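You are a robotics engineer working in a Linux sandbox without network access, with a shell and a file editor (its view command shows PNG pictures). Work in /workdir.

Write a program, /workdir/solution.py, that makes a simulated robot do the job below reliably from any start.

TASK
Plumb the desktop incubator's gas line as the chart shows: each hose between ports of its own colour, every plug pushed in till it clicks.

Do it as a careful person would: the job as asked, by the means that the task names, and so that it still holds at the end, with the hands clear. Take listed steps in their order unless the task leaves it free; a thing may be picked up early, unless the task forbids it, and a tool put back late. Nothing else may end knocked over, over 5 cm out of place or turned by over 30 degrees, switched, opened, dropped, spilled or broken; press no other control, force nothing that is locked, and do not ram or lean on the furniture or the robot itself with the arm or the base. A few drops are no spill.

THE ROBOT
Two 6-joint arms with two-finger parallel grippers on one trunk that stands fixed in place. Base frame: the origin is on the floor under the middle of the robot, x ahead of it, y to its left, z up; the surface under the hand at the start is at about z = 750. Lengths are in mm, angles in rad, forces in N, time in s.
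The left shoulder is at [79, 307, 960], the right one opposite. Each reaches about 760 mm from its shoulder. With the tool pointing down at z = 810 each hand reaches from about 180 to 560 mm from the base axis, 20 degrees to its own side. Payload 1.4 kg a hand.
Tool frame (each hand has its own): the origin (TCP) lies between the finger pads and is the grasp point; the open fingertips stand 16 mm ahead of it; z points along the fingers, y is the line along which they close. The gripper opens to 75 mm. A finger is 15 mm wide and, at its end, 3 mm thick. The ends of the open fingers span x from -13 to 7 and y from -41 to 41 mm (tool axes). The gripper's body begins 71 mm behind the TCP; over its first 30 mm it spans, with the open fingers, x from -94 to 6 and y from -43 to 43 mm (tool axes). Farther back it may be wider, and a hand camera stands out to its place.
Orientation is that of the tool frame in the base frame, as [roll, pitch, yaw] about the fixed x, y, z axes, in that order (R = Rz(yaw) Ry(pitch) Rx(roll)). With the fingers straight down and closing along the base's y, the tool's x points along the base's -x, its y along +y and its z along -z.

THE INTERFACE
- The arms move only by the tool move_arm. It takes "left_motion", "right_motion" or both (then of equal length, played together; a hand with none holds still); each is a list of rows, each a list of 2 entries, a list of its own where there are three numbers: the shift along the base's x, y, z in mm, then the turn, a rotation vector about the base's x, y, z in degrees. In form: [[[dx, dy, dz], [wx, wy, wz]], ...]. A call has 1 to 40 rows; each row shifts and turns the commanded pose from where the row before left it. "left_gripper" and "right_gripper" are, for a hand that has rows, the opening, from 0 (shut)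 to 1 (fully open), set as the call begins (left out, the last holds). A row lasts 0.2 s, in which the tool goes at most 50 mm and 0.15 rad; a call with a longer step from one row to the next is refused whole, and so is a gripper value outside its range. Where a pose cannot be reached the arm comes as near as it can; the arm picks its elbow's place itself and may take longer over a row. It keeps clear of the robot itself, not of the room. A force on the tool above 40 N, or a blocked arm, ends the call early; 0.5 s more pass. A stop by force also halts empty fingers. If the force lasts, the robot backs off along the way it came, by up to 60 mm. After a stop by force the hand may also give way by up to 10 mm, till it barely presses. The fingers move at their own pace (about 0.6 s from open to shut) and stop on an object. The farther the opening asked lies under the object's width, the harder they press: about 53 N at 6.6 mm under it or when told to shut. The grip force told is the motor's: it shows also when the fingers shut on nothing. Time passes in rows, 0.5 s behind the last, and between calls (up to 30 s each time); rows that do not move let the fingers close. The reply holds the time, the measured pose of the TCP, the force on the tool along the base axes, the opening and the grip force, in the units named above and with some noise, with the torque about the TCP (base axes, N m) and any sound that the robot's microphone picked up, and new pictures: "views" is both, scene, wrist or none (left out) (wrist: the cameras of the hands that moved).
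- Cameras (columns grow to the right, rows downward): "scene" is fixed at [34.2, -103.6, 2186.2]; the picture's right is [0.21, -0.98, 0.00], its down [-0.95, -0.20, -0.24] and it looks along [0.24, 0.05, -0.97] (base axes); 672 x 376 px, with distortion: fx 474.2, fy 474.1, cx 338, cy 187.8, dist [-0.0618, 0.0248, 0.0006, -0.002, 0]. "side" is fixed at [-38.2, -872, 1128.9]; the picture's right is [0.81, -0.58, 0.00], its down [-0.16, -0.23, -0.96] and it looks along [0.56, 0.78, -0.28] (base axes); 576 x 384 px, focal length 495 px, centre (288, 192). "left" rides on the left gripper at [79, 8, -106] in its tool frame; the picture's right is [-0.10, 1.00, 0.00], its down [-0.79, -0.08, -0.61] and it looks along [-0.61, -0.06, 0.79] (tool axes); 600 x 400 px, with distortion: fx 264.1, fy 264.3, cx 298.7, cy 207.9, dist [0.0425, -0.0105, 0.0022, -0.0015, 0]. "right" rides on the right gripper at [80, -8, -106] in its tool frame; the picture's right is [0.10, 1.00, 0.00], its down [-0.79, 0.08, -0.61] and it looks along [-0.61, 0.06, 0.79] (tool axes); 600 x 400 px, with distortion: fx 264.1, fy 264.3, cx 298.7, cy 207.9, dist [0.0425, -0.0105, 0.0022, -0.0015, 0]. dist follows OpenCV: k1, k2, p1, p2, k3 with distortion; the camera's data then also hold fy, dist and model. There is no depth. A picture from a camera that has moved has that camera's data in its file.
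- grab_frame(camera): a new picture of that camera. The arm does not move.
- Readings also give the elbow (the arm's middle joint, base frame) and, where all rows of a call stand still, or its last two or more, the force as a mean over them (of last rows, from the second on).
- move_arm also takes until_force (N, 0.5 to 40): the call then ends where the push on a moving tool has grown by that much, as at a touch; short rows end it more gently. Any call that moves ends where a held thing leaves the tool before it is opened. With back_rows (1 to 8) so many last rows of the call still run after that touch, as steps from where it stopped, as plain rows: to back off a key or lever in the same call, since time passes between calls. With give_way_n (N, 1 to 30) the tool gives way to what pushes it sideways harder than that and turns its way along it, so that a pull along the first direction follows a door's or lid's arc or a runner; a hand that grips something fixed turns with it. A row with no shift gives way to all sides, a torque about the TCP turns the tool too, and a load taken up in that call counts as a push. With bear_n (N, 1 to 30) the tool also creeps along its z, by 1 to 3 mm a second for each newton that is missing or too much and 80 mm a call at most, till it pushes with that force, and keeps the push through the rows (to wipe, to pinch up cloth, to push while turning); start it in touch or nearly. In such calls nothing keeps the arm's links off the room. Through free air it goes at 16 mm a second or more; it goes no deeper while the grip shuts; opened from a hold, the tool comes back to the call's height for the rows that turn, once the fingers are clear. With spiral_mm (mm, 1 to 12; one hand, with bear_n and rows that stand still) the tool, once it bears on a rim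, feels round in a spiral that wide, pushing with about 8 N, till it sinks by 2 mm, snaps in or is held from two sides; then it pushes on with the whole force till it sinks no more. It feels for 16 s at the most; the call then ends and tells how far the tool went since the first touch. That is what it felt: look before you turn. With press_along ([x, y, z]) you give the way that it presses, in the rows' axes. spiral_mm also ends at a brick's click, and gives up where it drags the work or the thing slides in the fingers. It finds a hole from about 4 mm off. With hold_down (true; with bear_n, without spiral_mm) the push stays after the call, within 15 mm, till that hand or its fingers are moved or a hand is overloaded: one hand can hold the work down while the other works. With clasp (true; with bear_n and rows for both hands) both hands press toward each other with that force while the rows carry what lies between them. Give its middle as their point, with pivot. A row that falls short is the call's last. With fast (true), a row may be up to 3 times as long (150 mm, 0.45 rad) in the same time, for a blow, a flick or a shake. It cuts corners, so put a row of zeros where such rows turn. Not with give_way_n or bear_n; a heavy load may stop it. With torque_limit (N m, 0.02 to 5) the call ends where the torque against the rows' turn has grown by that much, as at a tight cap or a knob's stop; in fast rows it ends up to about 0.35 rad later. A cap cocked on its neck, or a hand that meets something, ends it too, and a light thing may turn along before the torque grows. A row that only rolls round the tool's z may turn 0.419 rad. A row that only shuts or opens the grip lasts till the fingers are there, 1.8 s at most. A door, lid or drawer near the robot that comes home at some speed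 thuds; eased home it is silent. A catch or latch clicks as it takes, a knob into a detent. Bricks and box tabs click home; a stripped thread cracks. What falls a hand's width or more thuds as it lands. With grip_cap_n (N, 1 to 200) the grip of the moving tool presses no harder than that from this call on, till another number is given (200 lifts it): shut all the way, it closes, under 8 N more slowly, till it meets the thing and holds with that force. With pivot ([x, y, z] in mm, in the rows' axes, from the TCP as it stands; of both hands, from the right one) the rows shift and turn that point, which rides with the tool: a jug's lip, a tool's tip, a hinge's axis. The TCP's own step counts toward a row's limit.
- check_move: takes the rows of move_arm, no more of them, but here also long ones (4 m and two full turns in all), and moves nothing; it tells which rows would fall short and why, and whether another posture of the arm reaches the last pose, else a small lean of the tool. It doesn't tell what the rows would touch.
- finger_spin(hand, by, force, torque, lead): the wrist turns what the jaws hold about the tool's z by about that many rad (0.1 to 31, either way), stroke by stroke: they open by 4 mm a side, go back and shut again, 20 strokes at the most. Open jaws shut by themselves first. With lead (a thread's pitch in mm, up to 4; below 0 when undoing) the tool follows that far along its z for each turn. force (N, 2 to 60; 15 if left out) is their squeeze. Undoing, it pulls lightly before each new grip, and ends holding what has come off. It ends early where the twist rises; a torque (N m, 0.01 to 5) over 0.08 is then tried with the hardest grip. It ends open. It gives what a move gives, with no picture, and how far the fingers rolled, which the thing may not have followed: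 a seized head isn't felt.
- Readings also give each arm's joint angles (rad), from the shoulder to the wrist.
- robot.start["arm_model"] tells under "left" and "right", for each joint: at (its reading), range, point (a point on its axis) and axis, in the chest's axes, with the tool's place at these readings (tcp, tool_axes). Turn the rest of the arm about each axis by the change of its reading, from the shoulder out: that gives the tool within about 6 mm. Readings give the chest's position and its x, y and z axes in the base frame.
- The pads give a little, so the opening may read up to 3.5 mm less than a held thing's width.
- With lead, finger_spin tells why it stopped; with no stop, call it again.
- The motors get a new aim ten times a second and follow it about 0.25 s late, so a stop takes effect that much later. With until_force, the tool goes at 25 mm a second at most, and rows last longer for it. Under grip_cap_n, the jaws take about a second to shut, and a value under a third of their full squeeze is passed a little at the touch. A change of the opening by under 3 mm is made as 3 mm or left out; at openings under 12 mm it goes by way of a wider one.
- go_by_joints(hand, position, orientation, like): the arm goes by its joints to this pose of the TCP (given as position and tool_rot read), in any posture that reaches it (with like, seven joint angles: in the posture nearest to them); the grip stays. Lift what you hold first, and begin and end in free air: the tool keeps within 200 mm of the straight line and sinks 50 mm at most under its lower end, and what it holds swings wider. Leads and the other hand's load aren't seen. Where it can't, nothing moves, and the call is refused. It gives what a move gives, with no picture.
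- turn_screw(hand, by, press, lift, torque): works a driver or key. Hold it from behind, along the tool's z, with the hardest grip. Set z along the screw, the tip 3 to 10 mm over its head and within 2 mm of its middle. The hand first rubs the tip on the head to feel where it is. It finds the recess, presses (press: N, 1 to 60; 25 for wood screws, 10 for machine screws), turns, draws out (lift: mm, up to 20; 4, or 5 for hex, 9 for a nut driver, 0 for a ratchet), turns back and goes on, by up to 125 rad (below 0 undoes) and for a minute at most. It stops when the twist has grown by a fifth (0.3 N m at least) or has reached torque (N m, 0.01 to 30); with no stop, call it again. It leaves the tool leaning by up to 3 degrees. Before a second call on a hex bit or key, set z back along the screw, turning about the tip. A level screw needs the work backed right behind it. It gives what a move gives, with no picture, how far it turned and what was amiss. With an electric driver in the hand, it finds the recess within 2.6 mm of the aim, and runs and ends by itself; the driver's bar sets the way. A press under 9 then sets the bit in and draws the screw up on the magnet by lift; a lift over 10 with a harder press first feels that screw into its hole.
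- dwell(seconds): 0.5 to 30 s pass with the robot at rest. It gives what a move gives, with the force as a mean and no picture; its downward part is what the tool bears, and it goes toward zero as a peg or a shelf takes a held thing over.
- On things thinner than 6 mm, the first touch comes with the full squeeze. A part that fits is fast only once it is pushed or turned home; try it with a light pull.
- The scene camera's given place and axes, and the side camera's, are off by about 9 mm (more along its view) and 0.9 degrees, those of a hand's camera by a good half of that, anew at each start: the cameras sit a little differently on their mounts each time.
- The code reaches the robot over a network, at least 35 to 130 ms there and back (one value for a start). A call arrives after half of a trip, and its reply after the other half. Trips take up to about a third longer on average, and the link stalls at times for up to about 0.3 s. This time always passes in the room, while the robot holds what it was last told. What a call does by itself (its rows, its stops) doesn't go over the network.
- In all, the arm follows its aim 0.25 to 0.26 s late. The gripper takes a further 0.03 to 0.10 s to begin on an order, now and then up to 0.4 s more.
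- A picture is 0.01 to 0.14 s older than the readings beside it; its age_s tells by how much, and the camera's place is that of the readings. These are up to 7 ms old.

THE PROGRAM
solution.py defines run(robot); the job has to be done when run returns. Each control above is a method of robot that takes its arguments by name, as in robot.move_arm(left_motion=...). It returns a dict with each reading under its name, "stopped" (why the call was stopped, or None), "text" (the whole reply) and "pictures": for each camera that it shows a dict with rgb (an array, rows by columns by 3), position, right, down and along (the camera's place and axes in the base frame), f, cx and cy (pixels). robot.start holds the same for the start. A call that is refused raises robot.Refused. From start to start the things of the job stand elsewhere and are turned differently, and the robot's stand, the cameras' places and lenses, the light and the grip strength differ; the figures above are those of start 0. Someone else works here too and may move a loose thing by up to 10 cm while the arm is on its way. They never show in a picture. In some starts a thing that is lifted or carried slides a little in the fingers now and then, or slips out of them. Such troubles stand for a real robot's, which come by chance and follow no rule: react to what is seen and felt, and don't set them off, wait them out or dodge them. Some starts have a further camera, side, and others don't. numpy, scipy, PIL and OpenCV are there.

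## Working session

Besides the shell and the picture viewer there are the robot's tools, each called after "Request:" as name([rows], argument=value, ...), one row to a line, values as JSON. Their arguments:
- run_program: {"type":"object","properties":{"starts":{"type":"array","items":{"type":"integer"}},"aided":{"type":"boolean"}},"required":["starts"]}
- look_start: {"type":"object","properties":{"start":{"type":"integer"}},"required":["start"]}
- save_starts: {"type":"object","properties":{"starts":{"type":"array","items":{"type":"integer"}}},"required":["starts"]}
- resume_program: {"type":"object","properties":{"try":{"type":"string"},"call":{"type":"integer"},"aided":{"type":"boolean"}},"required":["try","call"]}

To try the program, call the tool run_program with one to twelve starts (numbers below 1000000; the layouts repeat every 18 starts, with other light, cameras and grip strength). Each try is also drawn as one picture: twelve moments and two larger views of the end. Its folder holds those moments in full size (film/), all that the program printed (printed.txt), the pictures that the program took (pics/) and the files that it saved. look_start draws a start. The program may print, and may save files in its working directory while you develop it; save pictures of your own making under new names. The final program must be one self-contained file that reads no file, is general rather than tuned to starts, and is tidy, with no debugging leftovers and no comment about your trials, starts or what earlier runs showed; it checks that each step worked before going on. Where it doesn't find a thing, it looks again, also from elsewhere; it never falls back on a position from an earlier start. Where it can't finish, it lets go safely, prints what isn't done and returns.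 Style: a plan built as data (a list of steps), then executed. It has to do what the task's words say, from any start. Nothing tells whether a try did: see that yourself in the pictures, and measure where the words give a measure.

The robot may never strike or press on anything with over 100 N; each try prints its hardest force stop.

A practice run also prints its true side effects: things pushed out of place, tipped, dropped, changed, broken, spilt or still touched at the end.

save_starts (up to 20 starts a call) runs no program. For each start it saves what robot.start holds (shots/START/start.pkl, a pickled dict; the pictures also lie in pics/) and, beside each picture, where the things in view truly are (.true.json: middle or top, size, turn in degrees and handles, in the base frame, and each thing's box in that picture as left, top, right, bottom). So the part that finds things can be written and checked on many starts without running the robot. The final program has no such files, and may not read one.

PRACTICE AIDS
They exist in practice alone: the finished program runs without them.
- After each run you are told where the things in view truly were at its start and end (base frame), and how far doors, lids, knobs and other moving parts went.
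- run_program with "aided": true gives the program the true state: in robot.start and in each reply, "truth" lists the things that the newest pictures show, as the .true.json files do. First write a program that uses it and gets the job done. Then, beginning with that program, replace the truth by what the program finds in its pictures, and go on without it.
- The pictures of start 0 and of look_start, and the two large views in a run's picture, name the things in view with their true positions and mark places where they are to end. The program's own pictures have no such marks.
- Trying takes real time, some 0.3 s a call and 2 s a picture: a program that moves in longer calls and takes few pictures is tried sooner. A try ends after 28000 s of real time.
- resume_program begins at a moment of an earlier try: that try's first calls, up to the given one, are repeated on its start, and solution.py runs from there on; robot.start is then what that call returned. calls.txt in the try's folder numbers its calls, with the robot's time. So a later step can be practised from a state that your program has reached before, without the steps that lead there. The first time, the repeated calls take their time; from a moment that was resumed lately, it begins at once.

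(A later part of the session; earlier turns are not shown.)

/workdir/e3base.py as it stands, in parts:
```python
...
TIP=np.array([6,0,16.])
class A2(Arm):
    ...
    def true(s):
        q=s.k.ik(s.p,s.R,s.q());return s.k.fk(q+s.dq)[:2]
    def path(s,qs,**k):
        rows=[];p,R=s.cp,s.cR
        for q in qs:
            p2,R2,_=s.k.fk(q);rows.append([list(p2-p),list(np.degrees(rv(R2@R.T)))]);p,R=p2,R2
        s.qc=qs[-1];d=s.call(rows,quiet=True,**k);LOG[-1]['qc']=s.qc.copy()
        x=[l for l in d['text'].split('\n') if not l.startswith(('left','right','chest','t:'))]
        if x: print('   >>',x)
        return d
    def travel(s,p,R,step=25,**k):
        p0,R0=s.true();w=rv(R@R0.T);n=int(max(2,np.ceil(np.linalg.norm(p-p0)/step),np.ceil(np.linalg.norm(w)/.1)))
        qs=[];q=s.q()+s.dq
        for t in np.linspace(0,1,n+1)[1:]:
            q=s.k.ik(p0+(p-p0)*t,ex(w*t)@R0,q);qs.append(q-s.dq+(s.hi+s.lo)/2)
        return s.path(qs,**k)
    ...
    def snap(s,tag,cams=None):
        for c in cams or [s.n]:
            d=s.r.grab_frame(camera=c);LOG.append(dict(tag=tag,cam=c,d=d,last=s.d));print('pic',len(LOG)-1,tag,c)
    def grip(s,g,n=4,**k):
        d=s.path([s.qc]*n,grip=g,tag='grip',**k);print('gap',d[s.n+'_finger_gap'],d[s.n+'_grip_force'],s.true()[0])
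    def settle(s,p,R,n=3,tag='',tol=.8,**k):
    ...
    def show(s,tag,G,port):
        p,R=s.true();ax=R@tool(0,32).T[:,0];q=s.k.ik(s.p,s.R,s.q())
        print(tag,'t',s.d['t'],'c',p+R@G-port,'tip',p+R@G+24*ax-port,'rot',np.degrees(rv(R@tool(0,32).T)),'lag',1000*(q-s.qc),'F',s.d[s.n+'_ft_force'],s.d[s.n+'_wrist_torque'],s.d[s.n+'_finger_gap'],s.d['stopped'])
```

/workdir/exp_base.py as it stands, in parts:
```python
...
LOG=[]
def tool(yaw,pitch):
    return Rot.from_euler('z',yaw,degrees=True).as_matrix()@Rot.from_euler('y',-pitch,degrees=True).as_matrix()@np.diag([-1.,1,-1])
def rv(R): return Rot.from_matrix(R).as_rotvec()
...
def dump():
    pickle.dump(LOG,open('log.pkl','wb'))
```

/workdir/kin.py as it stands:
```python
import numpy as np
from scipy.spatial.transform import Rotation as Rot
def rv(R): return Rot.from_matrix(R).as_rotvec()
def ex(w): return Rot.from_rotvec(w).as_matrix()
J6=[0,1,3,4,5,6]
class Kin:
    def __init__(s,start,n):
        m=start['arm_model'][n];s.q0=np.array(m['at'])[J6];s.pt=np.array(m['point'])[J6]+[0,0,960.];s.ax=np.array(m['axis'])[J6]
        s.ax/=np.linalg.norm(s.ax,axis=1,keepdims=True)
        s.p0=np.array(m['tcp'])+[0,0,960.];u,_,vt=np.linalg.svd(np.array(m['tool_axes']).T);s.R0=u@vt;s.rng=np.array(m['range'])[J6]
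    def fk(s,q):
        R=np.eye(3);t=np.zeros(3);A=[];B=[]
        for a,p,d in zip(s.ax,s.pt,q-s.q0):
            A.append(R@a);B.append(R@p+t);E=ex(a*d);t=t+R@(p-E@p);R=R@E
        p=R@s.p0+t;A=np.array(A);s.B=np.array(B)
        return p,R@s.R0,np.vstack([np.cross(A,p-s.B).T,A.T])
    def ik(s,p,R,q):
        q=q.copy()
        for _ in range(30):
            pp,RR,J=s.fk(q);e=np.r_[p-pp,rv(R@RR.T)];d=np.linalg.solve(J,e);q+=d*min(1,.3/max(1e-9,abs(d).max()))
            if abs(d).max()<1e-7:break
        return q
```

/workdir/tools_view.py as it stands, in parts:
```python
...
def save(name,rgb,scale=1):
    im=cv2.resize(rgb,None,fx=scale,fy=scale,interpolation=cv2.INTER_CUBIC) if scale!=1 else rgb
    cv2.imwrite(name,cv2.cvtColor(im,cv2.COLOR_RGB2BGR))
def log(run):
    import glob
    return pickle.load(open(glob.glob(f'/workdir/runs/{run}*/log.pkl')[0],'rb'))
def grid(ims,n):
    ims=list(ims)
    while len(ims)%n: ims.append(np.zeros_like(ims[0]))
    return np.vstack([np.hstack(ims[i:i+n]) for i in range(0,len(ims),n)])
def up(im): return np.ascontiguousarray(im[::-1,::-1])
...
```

```bash
cd /workdir; grep -v '^pic' runs/006_start0/printed.txt | cut -c1-200; python3 -c "
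from tools_view import *
L=log('006')
save('tmp/a.png',grid([up(e['d']['pictures'][e['cam']]['rgb'])[120:300,200:400] for e in L if 'cam' in e and e['cam']!='side'][:16],4),2.2)
"
```

```text
above 0 t 12.4 err [-1.7 -1.3 -3.5] [-0.4  0.4 -0.1] q [0.8 6.3 2.1 1.3 1.8 1.3] bias [-0.6 -4.4 -1.5 -0.9 -1.2 -0.9] F [-0.6, -0.4, -0.6]
above 1 t 17.5 err [-0.  -1.1 -3. ] [0.  0.2 0. ] q [-2.7  4.6  4.4 -7.8 -3.4 -2.2] bias [ 1.3 -7.6 -4.6  4.5  1.1  0.6] F [0.9, 1.0, -0.3]
above 2 t 22.5 err [-0.5 -1.6 -1.8] [-0.1  0.1 -0. ] q [-1.6  0.5  6.7 -5.2  0.2 -1.8] bias [ 2.5 -8.  -9.2  8.2  1.   1.9] F [3.8, 2.7, -1.4]
at 0 t 28.0 err [3.2 2.6 7.8] [ 0.4 -0.5 -0.1] q [ -0.1  -9.1 -15.8  14.8   0.3   2. ] bias [ 2.6 -1.6  1.3 -2.2  0.8  0.5] F [-0.7, -0.9, 0.9]
at 1 t 33.2 err [-2.2 -1.  -1.3] [-0.1  0.  -0. ] q [ 2.  -3.5 12.4 -6.4  2.2  2.2] bias [ 1.2  0.9 -7.4  2.3 -0.7 -1.1] F [-0.2, -0.2, 0.8]
gap 15.0 52.9 [460.3 -14.3 766.5]
G [-1.1  0.  10.7]
front 0 t 44.3 err [-0.9  0.  -5.1] [-0.3  0.4  0.3] q [ 0.3 12.  -3.7 -1.3 -3.6 -3.5] bias [ 0.9 -7.5 -4.8  3.2  1.8  1.4] F [0.0, 0.6, -1.6]
front 1 t 49.4 err [-1.6 -2.8 -4.5] [-0.6  0.5  0.1] q [-1.3  5.9  4.   3.3 -0.5 -2.8] bias [  1.9 -11.6  -7.6   0.8   2.1   3.3] F [2.9, 3.9, -1.2]
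front 2 t 54.4 err [0.8 0.9 4.3] [ 0.4 -0.4 -0.3] q [ 0.5 -9.4  2.4 -1.4  1.9  4.9] bias [ 1.5 -5.  -9.3  1.8  0.8 -0.1] F [-1.0, -0.9, -0.6]
close 0 t 63.7 err [1.9 3.4 4.8] [ 0.4 -0.5  0.2] q [  2.2  -1.2 -14.1   3.5   1.1  -1.1] bias [ 0.  -4.2  0.6 -0.6  0.   0.6] F [2.8, 3.0, 1.6]
close 1 t 68.7 err [-2.2 -0.9 -2.9] [-0.3  0.4  0. ] q [ 1.3  2.3  4.8  1.9 -1.4  2.1] bias [-0.9 -5.8 -2.8 -2.   1.  -0.9] F [-0.9, -1.0, -0.7]
close 2 t 73.8 err [3.  2.3 2.7] [ 0.3 -0.3  0.2] q [ -1.1   6.3 -21.3   6.7  -1.4  -4.4] bias [ -0.1 -10.2   7.7  -6.6   2.    2.2] F [0.7, 2.0, -0.5]
close 3 t 78.8 err [-0.6 -1.  -2.8] [-0.3  0.2 -0. ] q [-0.2  4.4  2.  -0.9  0.8 -0.4] bias [  0.  -13.3   6.3  -6.    1.5   2.5] F [0.0, 1.2, 0.3]
close t 78.8 c [-32.7  -1.   -2.8] tip [-8.7 -1.  -2.9] rot [-0.3  0.2 -0. ] lag [-0.1 14.6 -5.7  5.8 -1.2 -2.6] F [0.0, 1.2, 0.3] [-0.02, 0.02, 0.02] 15.0 None
u [-1.4  3.2 -6.   2.3 -0.5 -1.4]
push1 t 80.2 c [-30.3  -0.1  -1. ] tip [-6.3 -0.1 -0.9] rot [ 0.  -0.1 -0.1] lag [ 2.1  8.8  6.6 -3.   0.7  0.5] F [-3.4, -3.3, -1.5] [0.05, -0.03, -0.02] 15.0 None
push2 t 81.2 c [-27.9   1.9   2.3] tip [-3.9  1.8  2.5] rot [ 0.4 -0.4 -0.2] lag [ 5.6  1.4  9.1 -4.2  2.2  5.6] F [-3.4, -3.5, -0.4] [-0.01, -0.03, -0.02] 15.0 None
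push3 t 82.3 c [-27.7   1.6   3.1] tip [-3.7  1.5  3.3] rot [ 0.3 -0.4 -0.1] lag [ 9.4 -8.5 24.4 -7.5  4.3  7.9] F [-4.5, -3.7, 0.4] [0.02, -0.05, -0.08] 15.0 None
push4 t 83.3 c [-27.6   2.2   6.5] tip [-3.6  2.2  6.6] rot [ 0.3 -0.2  0.1] lag [ 13.4 -18.8  29.1   0.7   2.7   9.7] F [-7.2, -4.8, -0.4] [0.01, -0.02, -0.03] 15.0 None
push5 t 84.3 c [-27.2   2.9   8.7] tip [-3.2  3.   8.6] rot [0.1 0.2 0.4] lag [ 16.2 -21.4  21.8  17.5  -2.1   8.6] F [-8.3, -6.5, -0.4] [0.01, -0.09, -0.06] 15.0 None
push6 t 85.7 c [-27.2   2.8   8.9] tip [-3.2  3.   8.7] rot [-0.1  0.6  0.6] lag [ 19.3 -24.6  24.9  24.7  -3.8   9.4] F [-8.8, -6.3, 0.9] [0.01, -0.07, -0.05] 15.0 None
push7 t 86.7 c [-26.7   2.6   9.2] tip [-2.7  2.9  8.7] rot [-0.5  1.2  0.8] lag [ 21.1 -20.7  12.2  45.5  -7.8   8.9] F [-9.8, -6.8, 0.3] [0.01, -0.11, -0.06] 15.0 None
push8 t 87.8 c [-26.4   2.6   9.2] tip [-2.4  3.1  8.5] rot [-0.6  1.8  1.1] lag [ 22.7 -21.1   9.6  56.1 -14.7   6.6] F [-10.0, -7.2, 1.3] [0.05, -0.07, -0.1] 15.0 None
push9 t 88.8 c [-26.5   3.1   7.8] tip [-2.6  3.6  6.9] rot [-0.7  2.1  1.3] lag [ 26.8 -22.3  16.1  56.2 -16.4   8.4] F [-11.2, -5.9, 1.4] [0.02, -0.11, -0.08] 15.0 None
push10 t 89.9 c [-26.4   3.3   7.4] tip [-2.4  3.9  6.3] rot [-0.8  2.5  1.4] lag [ 29.7 -21.   12.2  67.4 -19.3  10.9] F [-9.9, -6.6, 1.4] [0.04, -0.12, -0.1] 15.0 None
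push11 t 91.2 c [-26.2   3.6   6.9] tip [-2.3  4.3  5.6] rot [-0.9  3.   1.7] lag [ 31.9 -22.   13.9  72.3 -25.4  10. ] F [-12.2, -4.9, 1.5] [0.03, -0.09, -0.05] 15.0 None
push12 t 92.2 c [-26.    3.6   6.8] tip [-2.1  4.4  5.3] rot [-1.   3.4  1.9] lag [ 34.5 -23.2  14.3  79.7 -28.7  10.7] F [-12.3, -6.2, 1.3] [0.03, -0.13, -0.08] 15.0 None
push13 t 93.2 c [-25.6   3.8   5.2] tip [-1.6  4.7  3.7] rot [-0.9  3.8  2.1] lag [ 36.  -24.7  21.2  78.2 -35.1  10.5] F [-12.5, -6.8, 0.1] [0.04, -0.1, -0.05] 15.0 None
push14 t 94.3 c [-25.4   3.7   5. ] tip [-1.5  4.7  3.3] rot [-0.9  4.2  2.4] lag [ 38.1 -27.7  25.7  81.9 -40.1  10.1] F [-11.7, -5.1, 2.9] [0.02, -0.08, -0.03] 15.0 None
push15 t 95.3 c [-25.1   3.5   5.2] tip [-1.2  4.6  3.2] rot [-1.1  4.7  2.6] lag [ 39.9 -27.   21.   93.8 -45.1   9.4] F [-13.6, -6.3, 2.1] [0.01, -0.12, -0.05] 15.0 None
push16 t 96.6 c [-25.2   3.6   3.8] tip [-1.3  4.8  1.6] rot [-1.2  5.1  2.8] lag [ 43.  -26.1  22.8  98.1 -48.1  10.4] F [-13.5, -6.2, 2.2] [0.04, -0.11, -0.06] 15.0 None
push17 t 97.6 c [-24.9   3.5   4.1] tip [-1.   4.8  1.8] rot [-1.3  5.5  3.1] lag [ 45.  -26.2  19.1 108.6 -53.    9.4] F [-14.8, -6.7, 2.3] [0.05, -0.12, -0.06] 15.0 None
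push18 t 98.7 c [-24.7   3.6   3.5] tip [-0.9  4.9  1. ] rot [-1.3  6.   3.2] lag [ 47.3 -24.8  16.4 116.9 -57.4  12.3] F [-14.7, -6.4, 2.6] [0.02, -0.11, -0.08] 15.0 None
push19 t 99.7 c [-24.4   3.3   3.3] tip [-0.5  4.7  0.6] rot [-1.2  6.3  3.4] lag [ 48.5 -30.4  26.3 115.6 -63.4  10.4] F [-14.6, -6.0, 2.9] [0.03, -0.07, -0.08] 15.0 None
push20 t 100.8 c [-24.1   3.2   2.9] tip [-0.3  4.6 -0. ] rot [-1.5  7.   3.6] lag [ 50.6 -21.3   6.9 137.1 -67.6  10.5] F [-15.9, -6.7, 2.6] [0.02, -0.07, -0.05] 15.0 None
push21 t 102.2 c [-23.9   3.    2.7] tip [-0.2  4.6 -0.3] rot [-1.3  7.3  3.8] lag [ 52.4 -28.3  19.9 133.5 -72.9  10.7] F [-13.6, -4.5, 3.3] [0.03, -0.05, -0.04] 15.0 None
back21 t 103.6 c [-23.9   3.    2.7] tip [-0.2  4.6 -0.3] rot [-1.2  7.3  3.9] lag [ 51.9 -30.7  24.5 129.7 -74.6   9.9] F [-14.5, -4.9, 1.3] [-0.01, -0.06, -0.02] 15.0 None
back19 t 104.6 c [-24.4   3.    2.8] tip [-0.7  4.6 -0.2] rot [-1.2  7.3  3.9] lag [ 44.2 -14.3  -6.5 141.7 -77.5   2.3] F [-8.2, 0.7, 2.1] [0.02, -0.05, -0.04] 15.0 None
back17 t 105.7 c [-24.9   2.7  -1.5] tip [-1.2  4.2 -4.5] rot [-1.2  7.   3.8] lag [ 37.   -0.2 -14.6 130.4 -77.3  -3.6] F [-3.5, 5.2, 3.3] [0.0, 0.08, 0.01] 15.0 None
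back15 t 106.7 c [-25.2   2.2  -7.3] tip [ -1.5   3.8 -10.1] rot [-1.2  6.9  3.8] lag [ 29.1  17.5 -24.2 117.2 -78.4 -12. ] F [-1.3, 3.5, 2.3] [0.03, 0.11, 0.03] 15.0 None
back13 t 107.8 c [-25.8  -0.5 -16.5] tip [ -2.    0.8 -19.3] rot [-1.4  6.5  3.2] lag [ 20.6  32.8 -14.2  89.4 -71.7 -13.8] F [2.5, 6.1, 1.2] [-0.03, 0.11, 0.07] 15.0 None
back11 t 108.8 c [-26.2  -1.7 -20.8] tip [ -2.4  -0.7 -23.4] rot [-1.5  6.1  2.6] lag [ 13.8  46.7 -21.3  77.6 -64.9 -11.9] F [3.6, 6.2, -0.3] [0.02, 0.09, 0.07] 15.0 None
back9 t 109.8 c [-26.6  -1.5 -21. ] tip [ -2.7  -0.6 -23.3] rot [-1.   5.5  2.3] lag [  6.6  49.  -20.6  60.4 -65.5 -13.8] F [4.7, 7.3, -0.6] [0.04, 0.11, 0.11] 15.0 None
back7 t 110.9 c [-27.3  -3.2 -20.8] tip [ -3.3  -2.5 -22.7] rot [-1.2  4.4  1.7] lag [  2.8  47.9 -13.6  43.6 -48.5 -12.9] F [4.3, 6.6, -2.0] [-0.01, 0.09, 0.05] 15.0 None
back5 t 111.9 c [-29.   -4.9 -18.3] tip [ -5.1  -4.5 -19.8] rot [-1.3  3.7  1.1] lag [ -1.2  45.2 -14.5  40.5 -36.2 -10.8] F [4.0, 6.3, -1.0] [-0.03, 0.11, 0.1] 15.0 None
back3 t 113.0 c [-29.5  -5.9 -17.3] tip [ -5.6  -5.6 -18.5] rot [-1.3  2.8  0.7] lag [ -6.1  48.1 -19.   31.  -25.6 -13. ] F [5.8, 5.4, -2.0] [-0.04, 0.12, 0.05] 15.0 None
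back1 t 114.0 c [-29.8  -6.9 -12.9] tip [ -5.9  -6.7 -13.7] rot [-1.3  1.9  0.4] lag [-11.6  44.3 -24.4  26.7 -16.2 -17.5] F [5.6, 5.1, -2.4] [-0.02, 0.08, 0.05] 15.0 None
```

View /workdir/tmp/a.png

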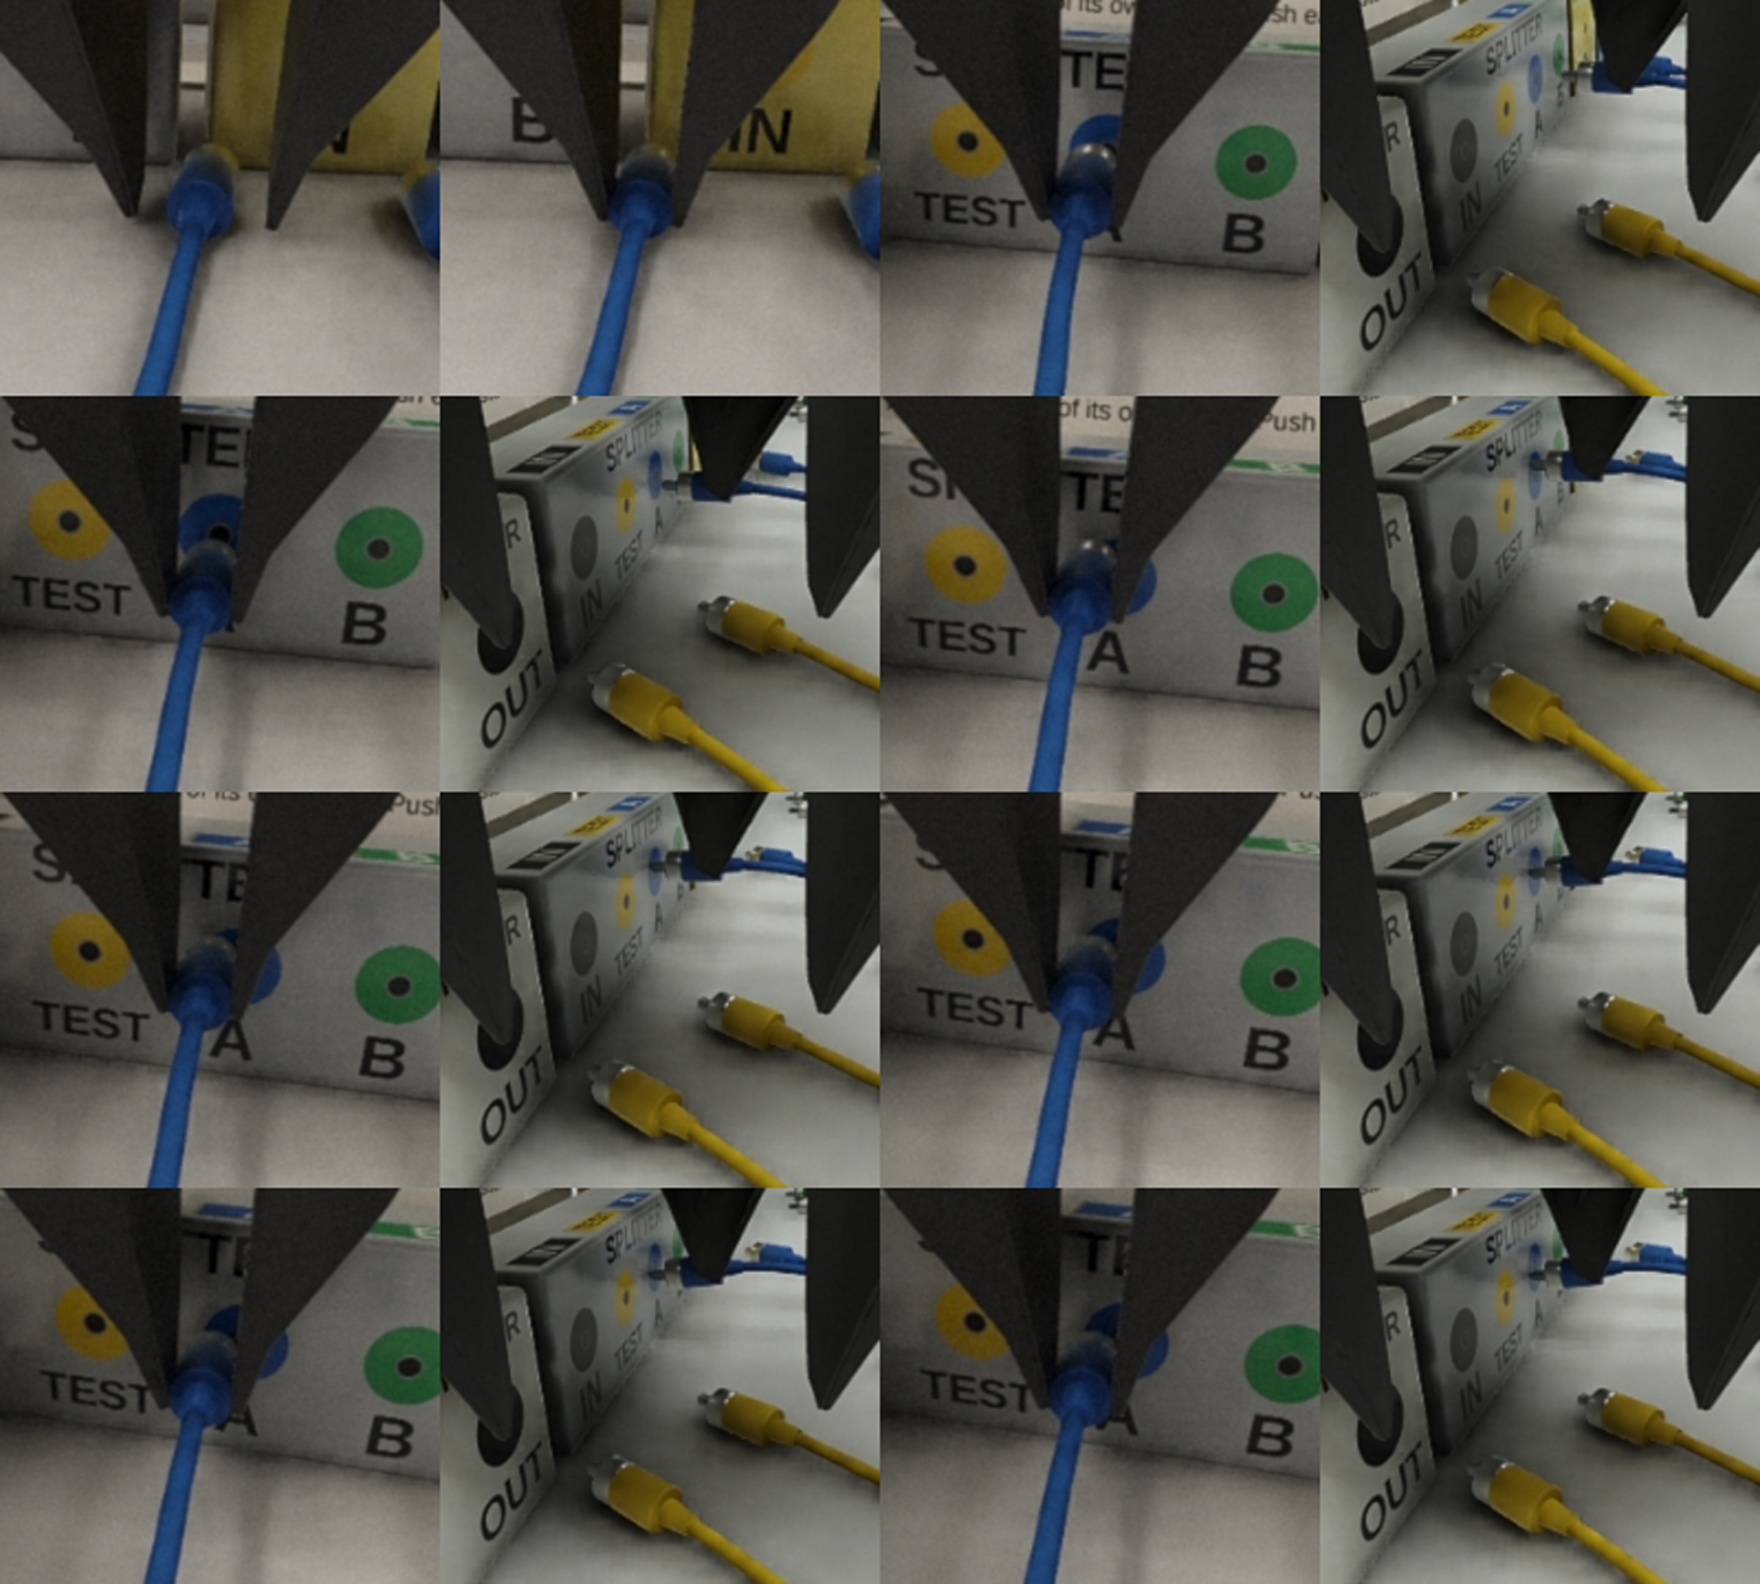

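```bash
cd /workdir; python3 -c "
from kin import *; from tools_view import *
np.set_printoptions(precision=3,suppress=True,linewidth=170)
L=log('006');k=Kin(L[0]['d'],'right');D=[];T=[];F=[];JJ=[]
for e in L:
    if e.get('arm')!='right' or e['tag'] not in('push','back'): continue
    d=e['d'];q=k.ik(np.array(d['right_position']),Rot.from_euler('xyz',d['right_tool_rot']).as_matrix(),e['qc']);_,_,J=k.fk(q);J[:3]/=1000
    W=np.r_[d['right_ft_force'],d['right_wrist_torque']];D.append(q-e['qc']);T.append(J.T@W);F.append(W);JJ.append(J)
D,T,F=map(np.array,(D,T,F))
for j in range(6):
    c=np.polyfit(D[:,j],T[:,j],1);print(j,c,np.std(T[:,j]-np.polyval(c,D[:,j])),np.std(T[:,j]))
print(JJ[10])
for K in ([80,80,80,10,10,10],[80,80,80,20,20,10],[80,80,80,40,15,15]):
  for lam in (0,):
    E=np.array([np.linalg.lstsq(J[:3].T,np.array(K)*d,rcond=None)[0] for J,d in zip(JJ,D)]);print(K,(E-F[:,:3]).mean(0),(E-F[:,:3]).std(0))
print(np.c_[E,F[:,:3]][::4])
"
```

```text
0 [51.548  0.267] 0.5537788117950344 1.0846719283058297
1 [-25.5     0.373] 0.7281511749844597 1.0263963194758337
2 [110.47    0.763] 0.8595264487546199 2.119609831181672
3 [12.294  0.646] 1.8492968493188124 1.9286803622824824
4 [10.313 -0.065] 0.13576495633284055 0.3158181465726372
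5 [-16.871  -0.02 ] 0.06111469657182288 0.17757512180915877
[[-0.365 -0.111 -0.205 -0.171  0.111 -0.   ]
 [ 0.407 -0.108 -0.199 -0.166 -0.125  0.044]
 [ 0.    -0.526 -0.297 -0.049  0.022  0.   ]
 [ 0.    -0.697 -0.697 -0.697 -0.676  0.439]
 [ 0.     0.717  0.717  0.717 -0.658  0.003]
 [ 1.     0.     0.     0.    -0.332 -0.899]]
[80, 80, 80, 10, 10, 10] [1.81  2.546 0.703] [1.958 2.971 4.091]
[80, 80, 80, 20, 20, 10] [0.196 1.391 1.559] [2.166 2.877 4.205]
[80, 80, 80, 40, 15, 15] [-2.754 -1.326  3.349] [3.416 3.512 4.612]
[[  0.016   0.365  -1.555  -3.4    -3.3    -1.5  ]
 [ -7.313  -3.49    4.707  -8.3    -6.5    -0.4  ]
 [-10.893  -4.613   6.574 -11.2    -5.9     1.4  ]
 [-14.376  -5.862   8.034 -12.5    -6.8     0.1  ]
 [-17.762  -7.072   9.739 -14.8    -6.7     2.3  ]
 [-20.964  -8.346  11.298 -13.6    -4.5     3.3  ]
 [ -9.337  -2.27    3.11   -1.3     3.5     2.3  ]
 [  1.151   1.903  -6.132   4.3     6.6    -2.   ]]
```

```bash
cd /workdir; cat >> e3base.py <<'EOF'
KP=np.array([80,80,80,10,10,10.]);DK=np.array([6,20,16,14,14,12])*1e-3
def fine(s,qs,**k):
    out=[];q=s.qc
    for t in qs:
        p,R,_=s.k.fk(q);p2,R2,_=s.k.fk(t);m=int(max(1,np.ceil(np.linalg.norm(p2-p)/45),np.ceil(np.linalg.norm(rv(R2@R.T))/.135)))
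        out+=list(np.linspace(q,t,m+1)[1:]);q=t
    return s.path(out,**k)
def spring(s,q,T,F):
    p,R,J=s.k.fk(q+s.dq);r=R@T
    return (J[:3].T@F+J[3:].T@np.cross(r,F))/1000/KP
EOF
cat > e6.py <<'EOF'
def run(robot):
    LOG.append(dict(tag='start',d=robot.start));rng=np.random.default_rng(1)
    L,R=A2(robot,'left'),A2(robot,'right')
    try:
        L.travel(np.array([400,330,930.]),tool(-30,20))
        R.travel(np.array([400,-60,900.]),tool(0,32),grip=.42)
        c=np.array([467,-14,758.]);Q=tool(-7,32);ax=np.array([np.cos(np.radians(-7)),np.sin(np.radians(-7)),0])
        g=c-1*ax+[0,0,-8]-Q@TIP
        R.travel(g+[-15,0,50],Q);R.settle(g+[-8,0,20],Q,tag='above',n=1);R.bias*=0
        R.travel(g+[0,0,-9],Q,step=5);print(R.true()[0]-g);R.snap('at')
        R.grip(0)
        p,Q=R.true();G=(c-p)@Q;G[1]=0;print('G',G)
        R.travel(p+[-20,0,45],Q,step=12)
        port=np.array([505.8,66,789.7]);Q=tool(0,32);T=G+Q.T@[27,0,0]
        R.travel(port-[25,0,-8]-Q@T,Q,step=12)
        L.travel(np.array([440,270,860.]),tool(-60,25));L.travel(np.array([455,230,820.]),tool(-70,28),step=12)
        def tip():
            p,Q=R.true();return p+Q@T-port
        bias=np.zeros(6)
        def probe(off,F=2.5):
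            qt=R.k.ik(port+[0,*off]-Q@T,Q,R.q())-R.dq;qb=R.k.ik(port+[-14,*off]-Q@T,Q,qt)-R.dq
            s=np.sign(qt-qb);lag=DK*s+bias;qb=qt-s*np.maximum(abs(qt-qb),.015)
            qs=[qb-DK*s]*3+list(np.linspace(qb,qt,6)+lag)+[qt+lag+spring(R,qt,T,[f,0,0]) for f in (F/2,F,F,F)]
            fine(R,qs,tag='probe');LOG[-1]['tip']=tip()
            print('probe',off,'tip',tip(),'d',tip()[1:]-off,'q',1000*(R.k.ik(R.p,R.R,qt)-qt),'F',R.d['right_ft_force'])
            return qt
        for i in range(5): probe(np.zeros(2))
        R.snap('p',['right','left'])
        corr=tip()[1:];best=[]
        for i in range(45):
            off=rng.uniform(-4,4,2)-corr*.7;probe(off);best.append((tip()[0],*off))
            if tip()[0]>3 and sum(b[0]>3 for b in best)<3: R.snap('in',['right','left'])
        best=np.array(best);off=best[best[:,0]>best[:,0].max()-2,1:].mean(0)
        for i in range(5):
            qt=probe(off)
            if tip()[0]>2: break
        for F in list(range(4,30,2))+[20,12,5,0]:
            q=R.k.ik(port+[max(0,tip()[0]),*tip()[1:]]-Q@T,Q,R.q())-R.dq
            fine(R,[q+spring(R,q,T,[F,0,0])]*3,tag='push');R.show(f'F{F}',G,port)
            if R.d['stopped']: break
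        R.snap('end',['right','left'])
    finally:
        dump()
EOF
cat exp_base.py kin.py e3base.py e6.py > solution.py
```

```text
(no output)
```

Request:
run_program(starts=[0], aided=true)

```text
start 0: the program ran to its end; ended at 226 s after 87 calls; force stops 0; side effects: gashose blue1 a is still touched; picture: runs/007_start0/film.png
truly, at the start (base frame, mm): black gas hose middle [296.0, 367.0, 753.0]; black hose plug middle [410.0, 384.0, 758.0], turned -97.0 degrees; black hose plug middle [404.0, 325.0, 758.0], turned -97.0 degrees; black gas hose middle [252.0, 131.0, 753.0]; black hose plug middle [361.0, 94.0, 758.0], turned -124.0 degrees; black hose plug middle [328.0, 44.0, 758.0], turned -124.0 degrees; yellow gas hose middle [349.0, 232.0, 753.0]; yellow hose plug middle [465.0, 207.0, 758.0], turned -117.0 degrees; yellow hose plug middle [438.0, 153.0, 758.0], turned -117.0 degrees; blue gas hose middle [349.0, -29.0, 753.0]; blue hose plug middle [467.0, -14.0, 758.0], turned -97.0 degrees; blue hose plug middle [460.0, -74.0, 758.0], turned -97.0 degrees; green gas hose middle [255.0, -294.0, 753.0]; green hose plug middle [360.0, -246.0, 758.0], turned -80.0 degrees; green hose plug middle [370.0, -305.0, 758.0], turned -80.0 degrees; blue gas hose middle [330.0, -429.0, 753.0]
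truly, at the end (base frame, mm): black gas hose middle [296.0, 367.0, 753.0]; black hose plug middle [410.0, 384.0, 758.0], turned -97.0 degrees; black hose plug middle [404.0, 325.0, 758.0], turned -97.0 degrees; black gas hose middle [252.0, 131.0, 753.0]; black hose plug middle [361.0, 94.0, 758.0], turned -124.0 degrees; black hose plug middle [328.0, 44.0, 758.0], turned -124.0 degrees; yellow gas hose middle [349.0, 232.0, 753.0]; yellow hose plug middle [465.0, 207.0, 758.0], turned -117.0 degrees; yellow hose plug middle [438.0, 153.0, 758.0], turned -117.0 degrees; blue gas hose middle [350.0, 36.0, 760.0]; blue hose plug middle [476.0, 73.0, 777.0], turned -90.0 degrees; blue hose plug middle [440.0, -55.0, 758.0], turned -117.0 degrees; green gas hose middle [255.0, -294.0, 753.0]; green hose plug middle [360.0, -246.0, 758.0], turned -80.0 degrees; green hose plug middle [370.0, -305.0, 758.0], turned -80.0 degrees; blue gas hose middle [330.0, -429.0, 753.0]
.3] [0.01, 0.06, 0.0] 15.0 None
F10 t 208.4 c [-29.6   2.9  -8.4] tip [-5.6  2.6 -8.3] rot [ 0.5 -0.3 -0.9] lag [  50.8    3.9   51.5  153.7 -105.8   21.4] F [-15.0, -6.4, 1.2] [0.04, 0.09, -0.02] 15.0 None
F12 t 209.8 c [-28.8   3.   -8.3] tip [-4.8  2.6 -8.1] rot [ 0.5 -0.4 -1. ] lag [  59.7    9.4   53.4  187.5 -126.2   22.5] F [-14.5, -4.0, 0.4] [0.03, 0.2, -0.05] 15.0 None
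F14 t 211.1 c [-28.2   2.9  -7.8] tip [-4.2  2.5 -7.6] rot [ 0.6 -0.5 -1. ] lag [  68.    10.9   61.6  216.7 -148.7   21.5] F [-17.8, -5.2, 0.7] [0.06, 0.16, 0.0] 15.0 None
F16 t 212.3 c [-27.4   3.1  -7.8] tip [-3.4  2.7 -7.6] rot [ 0.7 -0.5 -1.1] lag [  76.2   17.2   63.1  249.8 -172.2   22. ] F [-18.3, -3.3, 1.3] [0.03, 0.25, -0.04] 15.0 None
F18 t 213.6 c [-26.9   3.   -7.7] tip [-2.9  2.5 -7.4] rot [ 0.6 -0.6 -1.2] lag [  85.2   20.8   67.6  283.5 -191.9   23.4] F [-19.1, -4.6, 0.9] [0.04, 0.27, -0.01] 15.0 None
F20 t 214.8 c [-26.    2.7  -7.3] tip [-2.   2.1 -7. ] rot [ 0.7 -0.7 -1.3] lag [  93.2   24.2   72.   316.2 -214.3   24.3] F [-18.6, -1.8, 0.1] [0.01, 0.29, -0.03] 15.0 None
F22 t 216.1 c [-25.4   2.8  -7.2] tip [-1.4  2.2 -6.9] rot [ 0.7 -0.8 -1.4] lag [ 103.9   27.6   79.2  347.7 -233.8   26.3] F [-21.2, -2.2, -0.7] [0.0, 0.26, -0.06] 15.0 None
F24 t 217.3 c [-24.6   2.3  -7. ] tip [-0.6  1.7 -6.6] rot [ 0.7 -0.9 -1.4] lag [ 112.5   27.9   90.1  377.1 -254.8   25.1] F [-22.7, 0.0, -0.6] [-0.03, 0.31, -0.09] 15.0 None
F26 t 218.6 c [-23.7   2.3  -6.9] tip [ 0.3  1.7 -6.5] rot [ 0.7 -0.9 -1.5] lag [ 122.2   33.7   91.3  413.8 -275.9   26.7] F [-26.4, -1.7, -0.3] [0.03, 0.34, 0.0] 15.0 None
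F28 t 219.8 c [-23.1   2.1  -6.5] tip [ 0.9  1.5 -6. ] rot [ 0.7 -1.  -1.4] lag [ 132.    33.3  102.9  443.6 -296.5   25.7] F [-29.7, -1.5, 0.1] [-0.01, 0.27, -0.07] 15.0 None
F20 t 221.3 c [-25.7   2.4  -7.3] tip [-1.7  2.  -7.1] rot [ 0.5 -0.6 -1. ] lag [  98.6   20.    84.8  313.4 -211.8   23.6] F [-27.5, -7.7, 0.2] [0.13, 0.05, -0.07] 15.0 None
F12 t 222.7 c [-28.6   2.8  -8. ] tip [-4.6  2.5 -7.8] rot [ 0.2 -0.4 -0.7] lag [  62.1    9.9   55.7  186.5 -124.6   17.3] F [-15.5, -4.4, 2.2] [0.12, -0.04, -0.04] 15.0 None
F5 t 224.2 c [-31.1   2.9  -8.4] tip [-7.1  2.7 -8.4] rot [ 0.1 -0.1 -0.3] lag [ 30.1  -2.6  36.8  73.8 -50.3  12.7] F [-8.6, -2.4, 3.2] [0.04, -0.08, 0.0] 15.0 None
F0 t 225.4 c [-32.7   3.1 -13.2] tip [ -8.7   3.1 -13.3] rot [-0.1  0.3 -0.1] lag [  7.9  -3.5  24.4 -11.8   1.7   9.7] F [-2.6, -3.2, 0.6] [-0.04, 0.06, 0.04] 15.0 None
pic 86 end right
pic 87 end left
```

```bash
cd /workdir; grep -v '^pic' runs/007_start0/printed.txt | cut -c1-110 | head -58
```

```text
above 0 t 12.4 err [-1.7 -1.3 -3.5] [-0.4  0.4 -0.1] q [0.8 6.3 2.1 1.3 1.8 1.3] bias [-0.6 -4.4 -1.5 -0.9 -1.
[-6.6 -1.1 -3.1]
gap 15.0 53.0 [459.6 -11.8 764.9]
G [-2.8  0.   9.9]
probe [0. 0.] tip [-4.1  0.9  1.1] d [0.9 1.1] q [  4.  -11.1  13.7   0.9  -7.1  -3.5] F [-8.7, -4.9, -0.5]
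probe [0. 0.] tip [-3.3 -2.6 -0. ] d [-2.6 -0. ] q [ 1.8 -2.2 -1.3 20.8  2.5  0.9] F [-7.2, -5.4, 1.2]
probe [0. 0.] tip [-3.3 -2.9 -0.1] d [-2.9 -0.1] q [ 2.2 -4.6  4.7 15.4  5.1 -1.9] F [-8.0, -5.1, 1.3]
probe [0. 0.] tip [-4.2  1.9  1.1] d [1.9 1.1] q [ 6.2 -6.   3.7  8.  -4.9 -0.9] F [-9.1, -5.7, 0.3]
probe [0. 0.] tip [-4.3  0.6 -1.5] d [ 0.6 -1.5] q [ 4.9 -3.   7.5  4.9 -4.1 -1.7] F [-8.5, -6.2, -0.3]
probe [-0.3  4.6] tip [-4.3  0.7  3. ] d [ 1.  -1.6] q [ 5.6  2.2 -3.1 13.9 -3.4 -0.7] F [-3.9, -0.4, 1.5]
probe [-3.2  4.6] tip [-4.1 -1.2  4.1] d [ 2.1 -0.5] q [ 6.7  2.1 -6.5 14.9 -2.9  1.1] F [-9.9, -5.3, 0.4]
probe [-1.9  0.4] tip [-4.1  0.1  1. ] d [2.1 0.6] q [ 6.9 -4.9  4.5  5.5 -2.4  1.2] F [-9.5, -5.2, 0.9]
probe [2.2 0.3] tip [-4.4  4.9 -0.9] d [ 2.6 -1.2] q [ 7.4 -3.1  8.8 -2.  -3.9  1.2] F [-8.8, -6.6, 0.2]
probe [-0.  -2.7] tip [-4.2  2.1 -3.3] d [ 2.1 -0.6] q [ 6.8 -6.6 13.6 -5.1 -2.7  1.8] F [-8.0, -5.6, 1.4]
probe [1.6 1.3] tip [-4.5  2.6 -0.7] d [ 1. -2.] q [ 5.5  1.4  0.3 10.5 -4.2 -1. ] F [-9.1, -6.2, 0.3]
probe [-1.8  3.3] tip [-4.2  0.6  2.4] d [ 2.4 -0.9] q [ 6.3 -0.1 -0.1  7.6 -6.1 -0.3] F [-10.0, -5.5, 0.9]
probe [-2.   0.7] tip [-3.2 -3.  -0.3] d [-1. -1.] q [ 5.1  2.4 -4.2 17.2  7.9  6.6] F [-8.7, -5.9, 1.9]
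probe [-3.3  0.3] tip [-3.2 -3.1 -0.5] d [ 0.2 -0.8] q [ 5.3 -1.5  4.   5.7  3.6  2.6] F [-7.5, -3.6, 1.0]
probe [-2.8 -0.9] tip [-3.1 -3.1 -0.6] d [-0.3  0.3] q [ 4.7 -3.9  4.1  8.3  4.   2.1] F [-8.4, -4.1, 0.3]
probe [ 1.6 -0.7] tip [-4.5  3.8 -3.3] d [ 2.2 -2.6] q [ 7.2  2.4  2.4  4.1 -3.1  2.8] F [-7.8, -6.1, 1.2]
probe [-0.5  4.9] tip [-4.2  1.3  0.8] d [ 1.8 -4.1] q [ 6.9  4.   5.6 -0.8 -1.7  4.2] F [-7.4, -4.3, 0.3]
probe [3.3 2.8] tip [-4.6  6.1  1.4] d [ 2.9 -1.4] q [ 7.9 -3.   9.5 -2.8 -3.8  3.5] F [-6.7, -3.1, 1.1]
probe [-0.1 -0.7] tip [-4.6  2.1 -3.7] d [ 2.2 -2.9] q [ 7.4  1.3  6.2  0.2 -2.6  7. ] F [-5.3, -2.4, -0.1]
probe [-3.1  4.8] tip [-4.3 -1.6  2.3] d [ 1.5 -2.5] q [ 6.7  0.8  5.   2.9 -1.6  4. ] F [-7.0, -5.1, 1.1]
probe [-0.3 -2. ] tip [-4.5  1.4 -3.7] d [ 1.7 -1.7] q [ 7.5  1.3  0.6  8.5 -0.   5.4] F [-8.5, -4.5, 0.3]
probe [0.6 3.3] tip [-4.4  3.4  0.4] d [ 2.8 -2.8] q [ 7.6  2.7  3.4  0.7 -3.7  4.2] F [-6.5, -3.8, -0.1]
probe [0.5 4.4] tip [-4.4  2.7  1.2] d [ 2.2 -3.2] q [ 7.3  2.9  4.1  1.2 -2.3  2.6] F [-7.4, -4.4, -0.3]
probe [-4.1  1.3] tip [-3.6 -2.8 -0.7] d [ 1.3 -1.9] q [ 6.5 -1.8 10.1 -3.5  1.8  5.9] F [-7.4, -4.8, 0.7]
probe [-0.7 -2.5] tip [-3.7 -2.7 -1.1] d [-2.   1.4] q [ 5.9 -8.3  8.7 12.1 12.3  6.3] F [-7.8, -5.4, 2.4]
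probe [0.7 3.9] tip [-4.5  3.4  0.4] d [ 2.7 -3.5] q [ 8.7  3.7  4.6 -1.  -0.1  7.9] F [-5.4, -2.8, 0.4]
probe [ 0.3 -0.9] tip [-4.6  4.1 -3.6] d [ 3.8 -2.7] q [  9.4  -1.5  13.3 -11.3  -2.5   7. ] F [-8.6, -4.4, 0.
probe [2.3 1.1] tip [-4.5  5.  -2.9] d [ 2.7 -4. ] q [ 8.4  3.3  7.8 -4.7 -1.   7.4] F [-8.9, -4.6, 0.9]
probe [-0.3  3.1] tip [-4.5  2.2 -1.5] d [ 2.5 -4.6] q [ 8.8  6.1  4.3 -1.9  1.1  7.6] F [-9.5, -5.8, 1.3]
probe [-3.2  3.6] tip [-3.7 -2.9 -0.3] d [ 0.3 -3.9] q [ 5.6 -0.3 14.7 -7.2  2.9 13. ] F [-7.5, -6.0, 1.2]
probe [1.1 3.3] tip [-4.5  4.3 -1.2] d [ 3.3 -4.6] q [ 10.1   3.6  11.2 -10.8   2.4   9.7] F [-9.1, -5.7, -0.2
probe [-2.9  3.5] tip [-4.5  0.1 -0.8] d [ 3.  -4.3] q [  8.8   0.2  16.5 -14.8  -1.1   5.2] F [-6.3, -1.9, 0.
probe [-2.9 -2.3] tip [-4.7  0.8 -8. ] d [ 3.6 -5.7] q [ 8.5  6.6  7.9 -9.2 -5.  10.5] F [-8.7, -5.9, 0.5]
probe [2.4 3.9] tip [-4.5  5.8 -1.7] d [ 3.4 -5.6] q [ 8.   6.4  7.9 -8.7 -4.7  8.6] F [-7.5, -2.4, 0.5]
probe [2.6 0.8] tip [-4.7  5.6 -3.8] d [ 3.  -4.6] q [ 8.6  2.9 11.1 -9.  -2.4  7.1] F [-5.7, -1.7, 1.2]
probe [-2.2 -2.9] tip [-4.5  0.5 -6.5] d [ 2.7 -3.6] q [ 8.2  5.3  1.1  2.4 -1.5  9.8] F [-9.5, -6.4, 0.6]
probe [0.8 2.8] tip [-4.5  3.3 -2.6] d [ 2.5 -5.3] q [  7.5   1.   18.4 -16.4  -2.8  10.7] F [-9.4, -5.2, 0.8]
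probe [ 2.3 -0.7] tip [-4.6  5.2 -5.4] d [ 2.9 -4.7] q [ 10.   -1.4  22.8 -21.5   2.9  10. ] F [-8.3, -4.4, 1.
probe [-2.7  2.2] tip [-4.7  0.1 -4.4] d [ 2.8 -6.5] q [ 10.2   7.5  11.1 -11.6   4.1  14.3] F [-9.0, -6.0, 0.
probe [2.  4.7] tip [-4.5  5.4 -0.7] d [ 3.4 -5.4] q [  9.5   3.8  14.1 -15.   -0.   10.6] F [-9.2, -5.7, 0.7]
probe [-3.2  0.9] tip [-4.8 -0.7 -6.6] d [ 2.5 -7.5] q [  8.6   7.5  14.1 -14.9  -0.7   9.3] F [-9.4, -5.5, 0.
probe [2.8 0.4] tip [-4.8  4.1 -7.4] d [ 1.3 -7.8] q [ 7.2 10.   8.4 -5.6 -0.6  8.6] F [-9.1, -5.8, -0.1]
probe [ 0.3 -2.8] tip [-4.8  3.4 -8.8] d [ 3.1 -6. ] q [  9.4   2.6  18.9 -19.   -0.3  13. ] F [-7.6, -4.3, 1.
probe [1.  4.4] tip [-4.7  3.7 -3.3] d [ 2.7 -7.7] q [ 10.    6.9  17.6 -19.3   3.8  13.6] F [-8.7, -5.0, -0.1
probe [2.2 4.1] tip [-4.7  4.9 -2.9] d [ 2.6 -7. ] q [  9.8   6.5  14.9 -15.2   3.4  14.7] F [-7.8, -5.4, 0.4]
probe [ 0.9 -1. ] tip [-4.6  4.8 -8.7] d [ 3.9 -7.7] q [  9.7  11.2   8.  -13.5  -1.6  12.7] F [-5.4, -1.9, 0.
probe [ 1.7 -1.3] tip [-4.8  5.5 -7.9] d [ 3.7 -6.6] q [ 10.6   3.9  19.8 -22.8   1.1  12.6] F [-7.1, -4.5, 0.
probe [ 2.2 -2.5] tip [-4.5  6.5 -8.3] d [ 4.2 -5.8] q [ 10.9   5.7  13.  -17.4   1.5  13.9] F [-8.8, -4.7, 0.
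probe [ 2.2 -1.6] tip [ -4.7   4.1 -10.2] d [ 1.9 -8.6] q [  7.6   6.7  20.2 -20.6  -1.   14.6] F [-6.4, -3.5,
probe [-1.4 -0.4] tip [-4.9  1.6 -8.2] d [ 3.  -7.7] q [ 11.4   8.6  14.9 -17.4   6.2  17.6] F [-7.9, -4.3, 0.
probe [-0.1  1.2] tip [-4.6  4.8 -6.5] d [ 5.  -7.7] q [ 11.4  12.6   6.2 -14.8  -0.3  15.2] F [-8.4, -5.7, 0.
probe [-0.1  1.2] tip [-5.   3.3 -5.7] d [ 3.5 -6.9] q [ 12.5   4.   22.1 -24.3   7.9  18.8] F [-7.3, -5.4, 0.
probe [-0.1  1.2] tip [-4.7  4.2 -6.5] d [ 4.3 -7.7] q [ 11.5   8.8  14.6 -21.    2.6  16.5] F [-5.6, -2.7, 0.
probe [-0.1  1.2] tip [-4.7  4.  -6.9] d [ 4.1 -8.1] q [ 12.1   8.6  17.4 -24.    5.3  19.4] F [-7.3, -5.2, 0.
```

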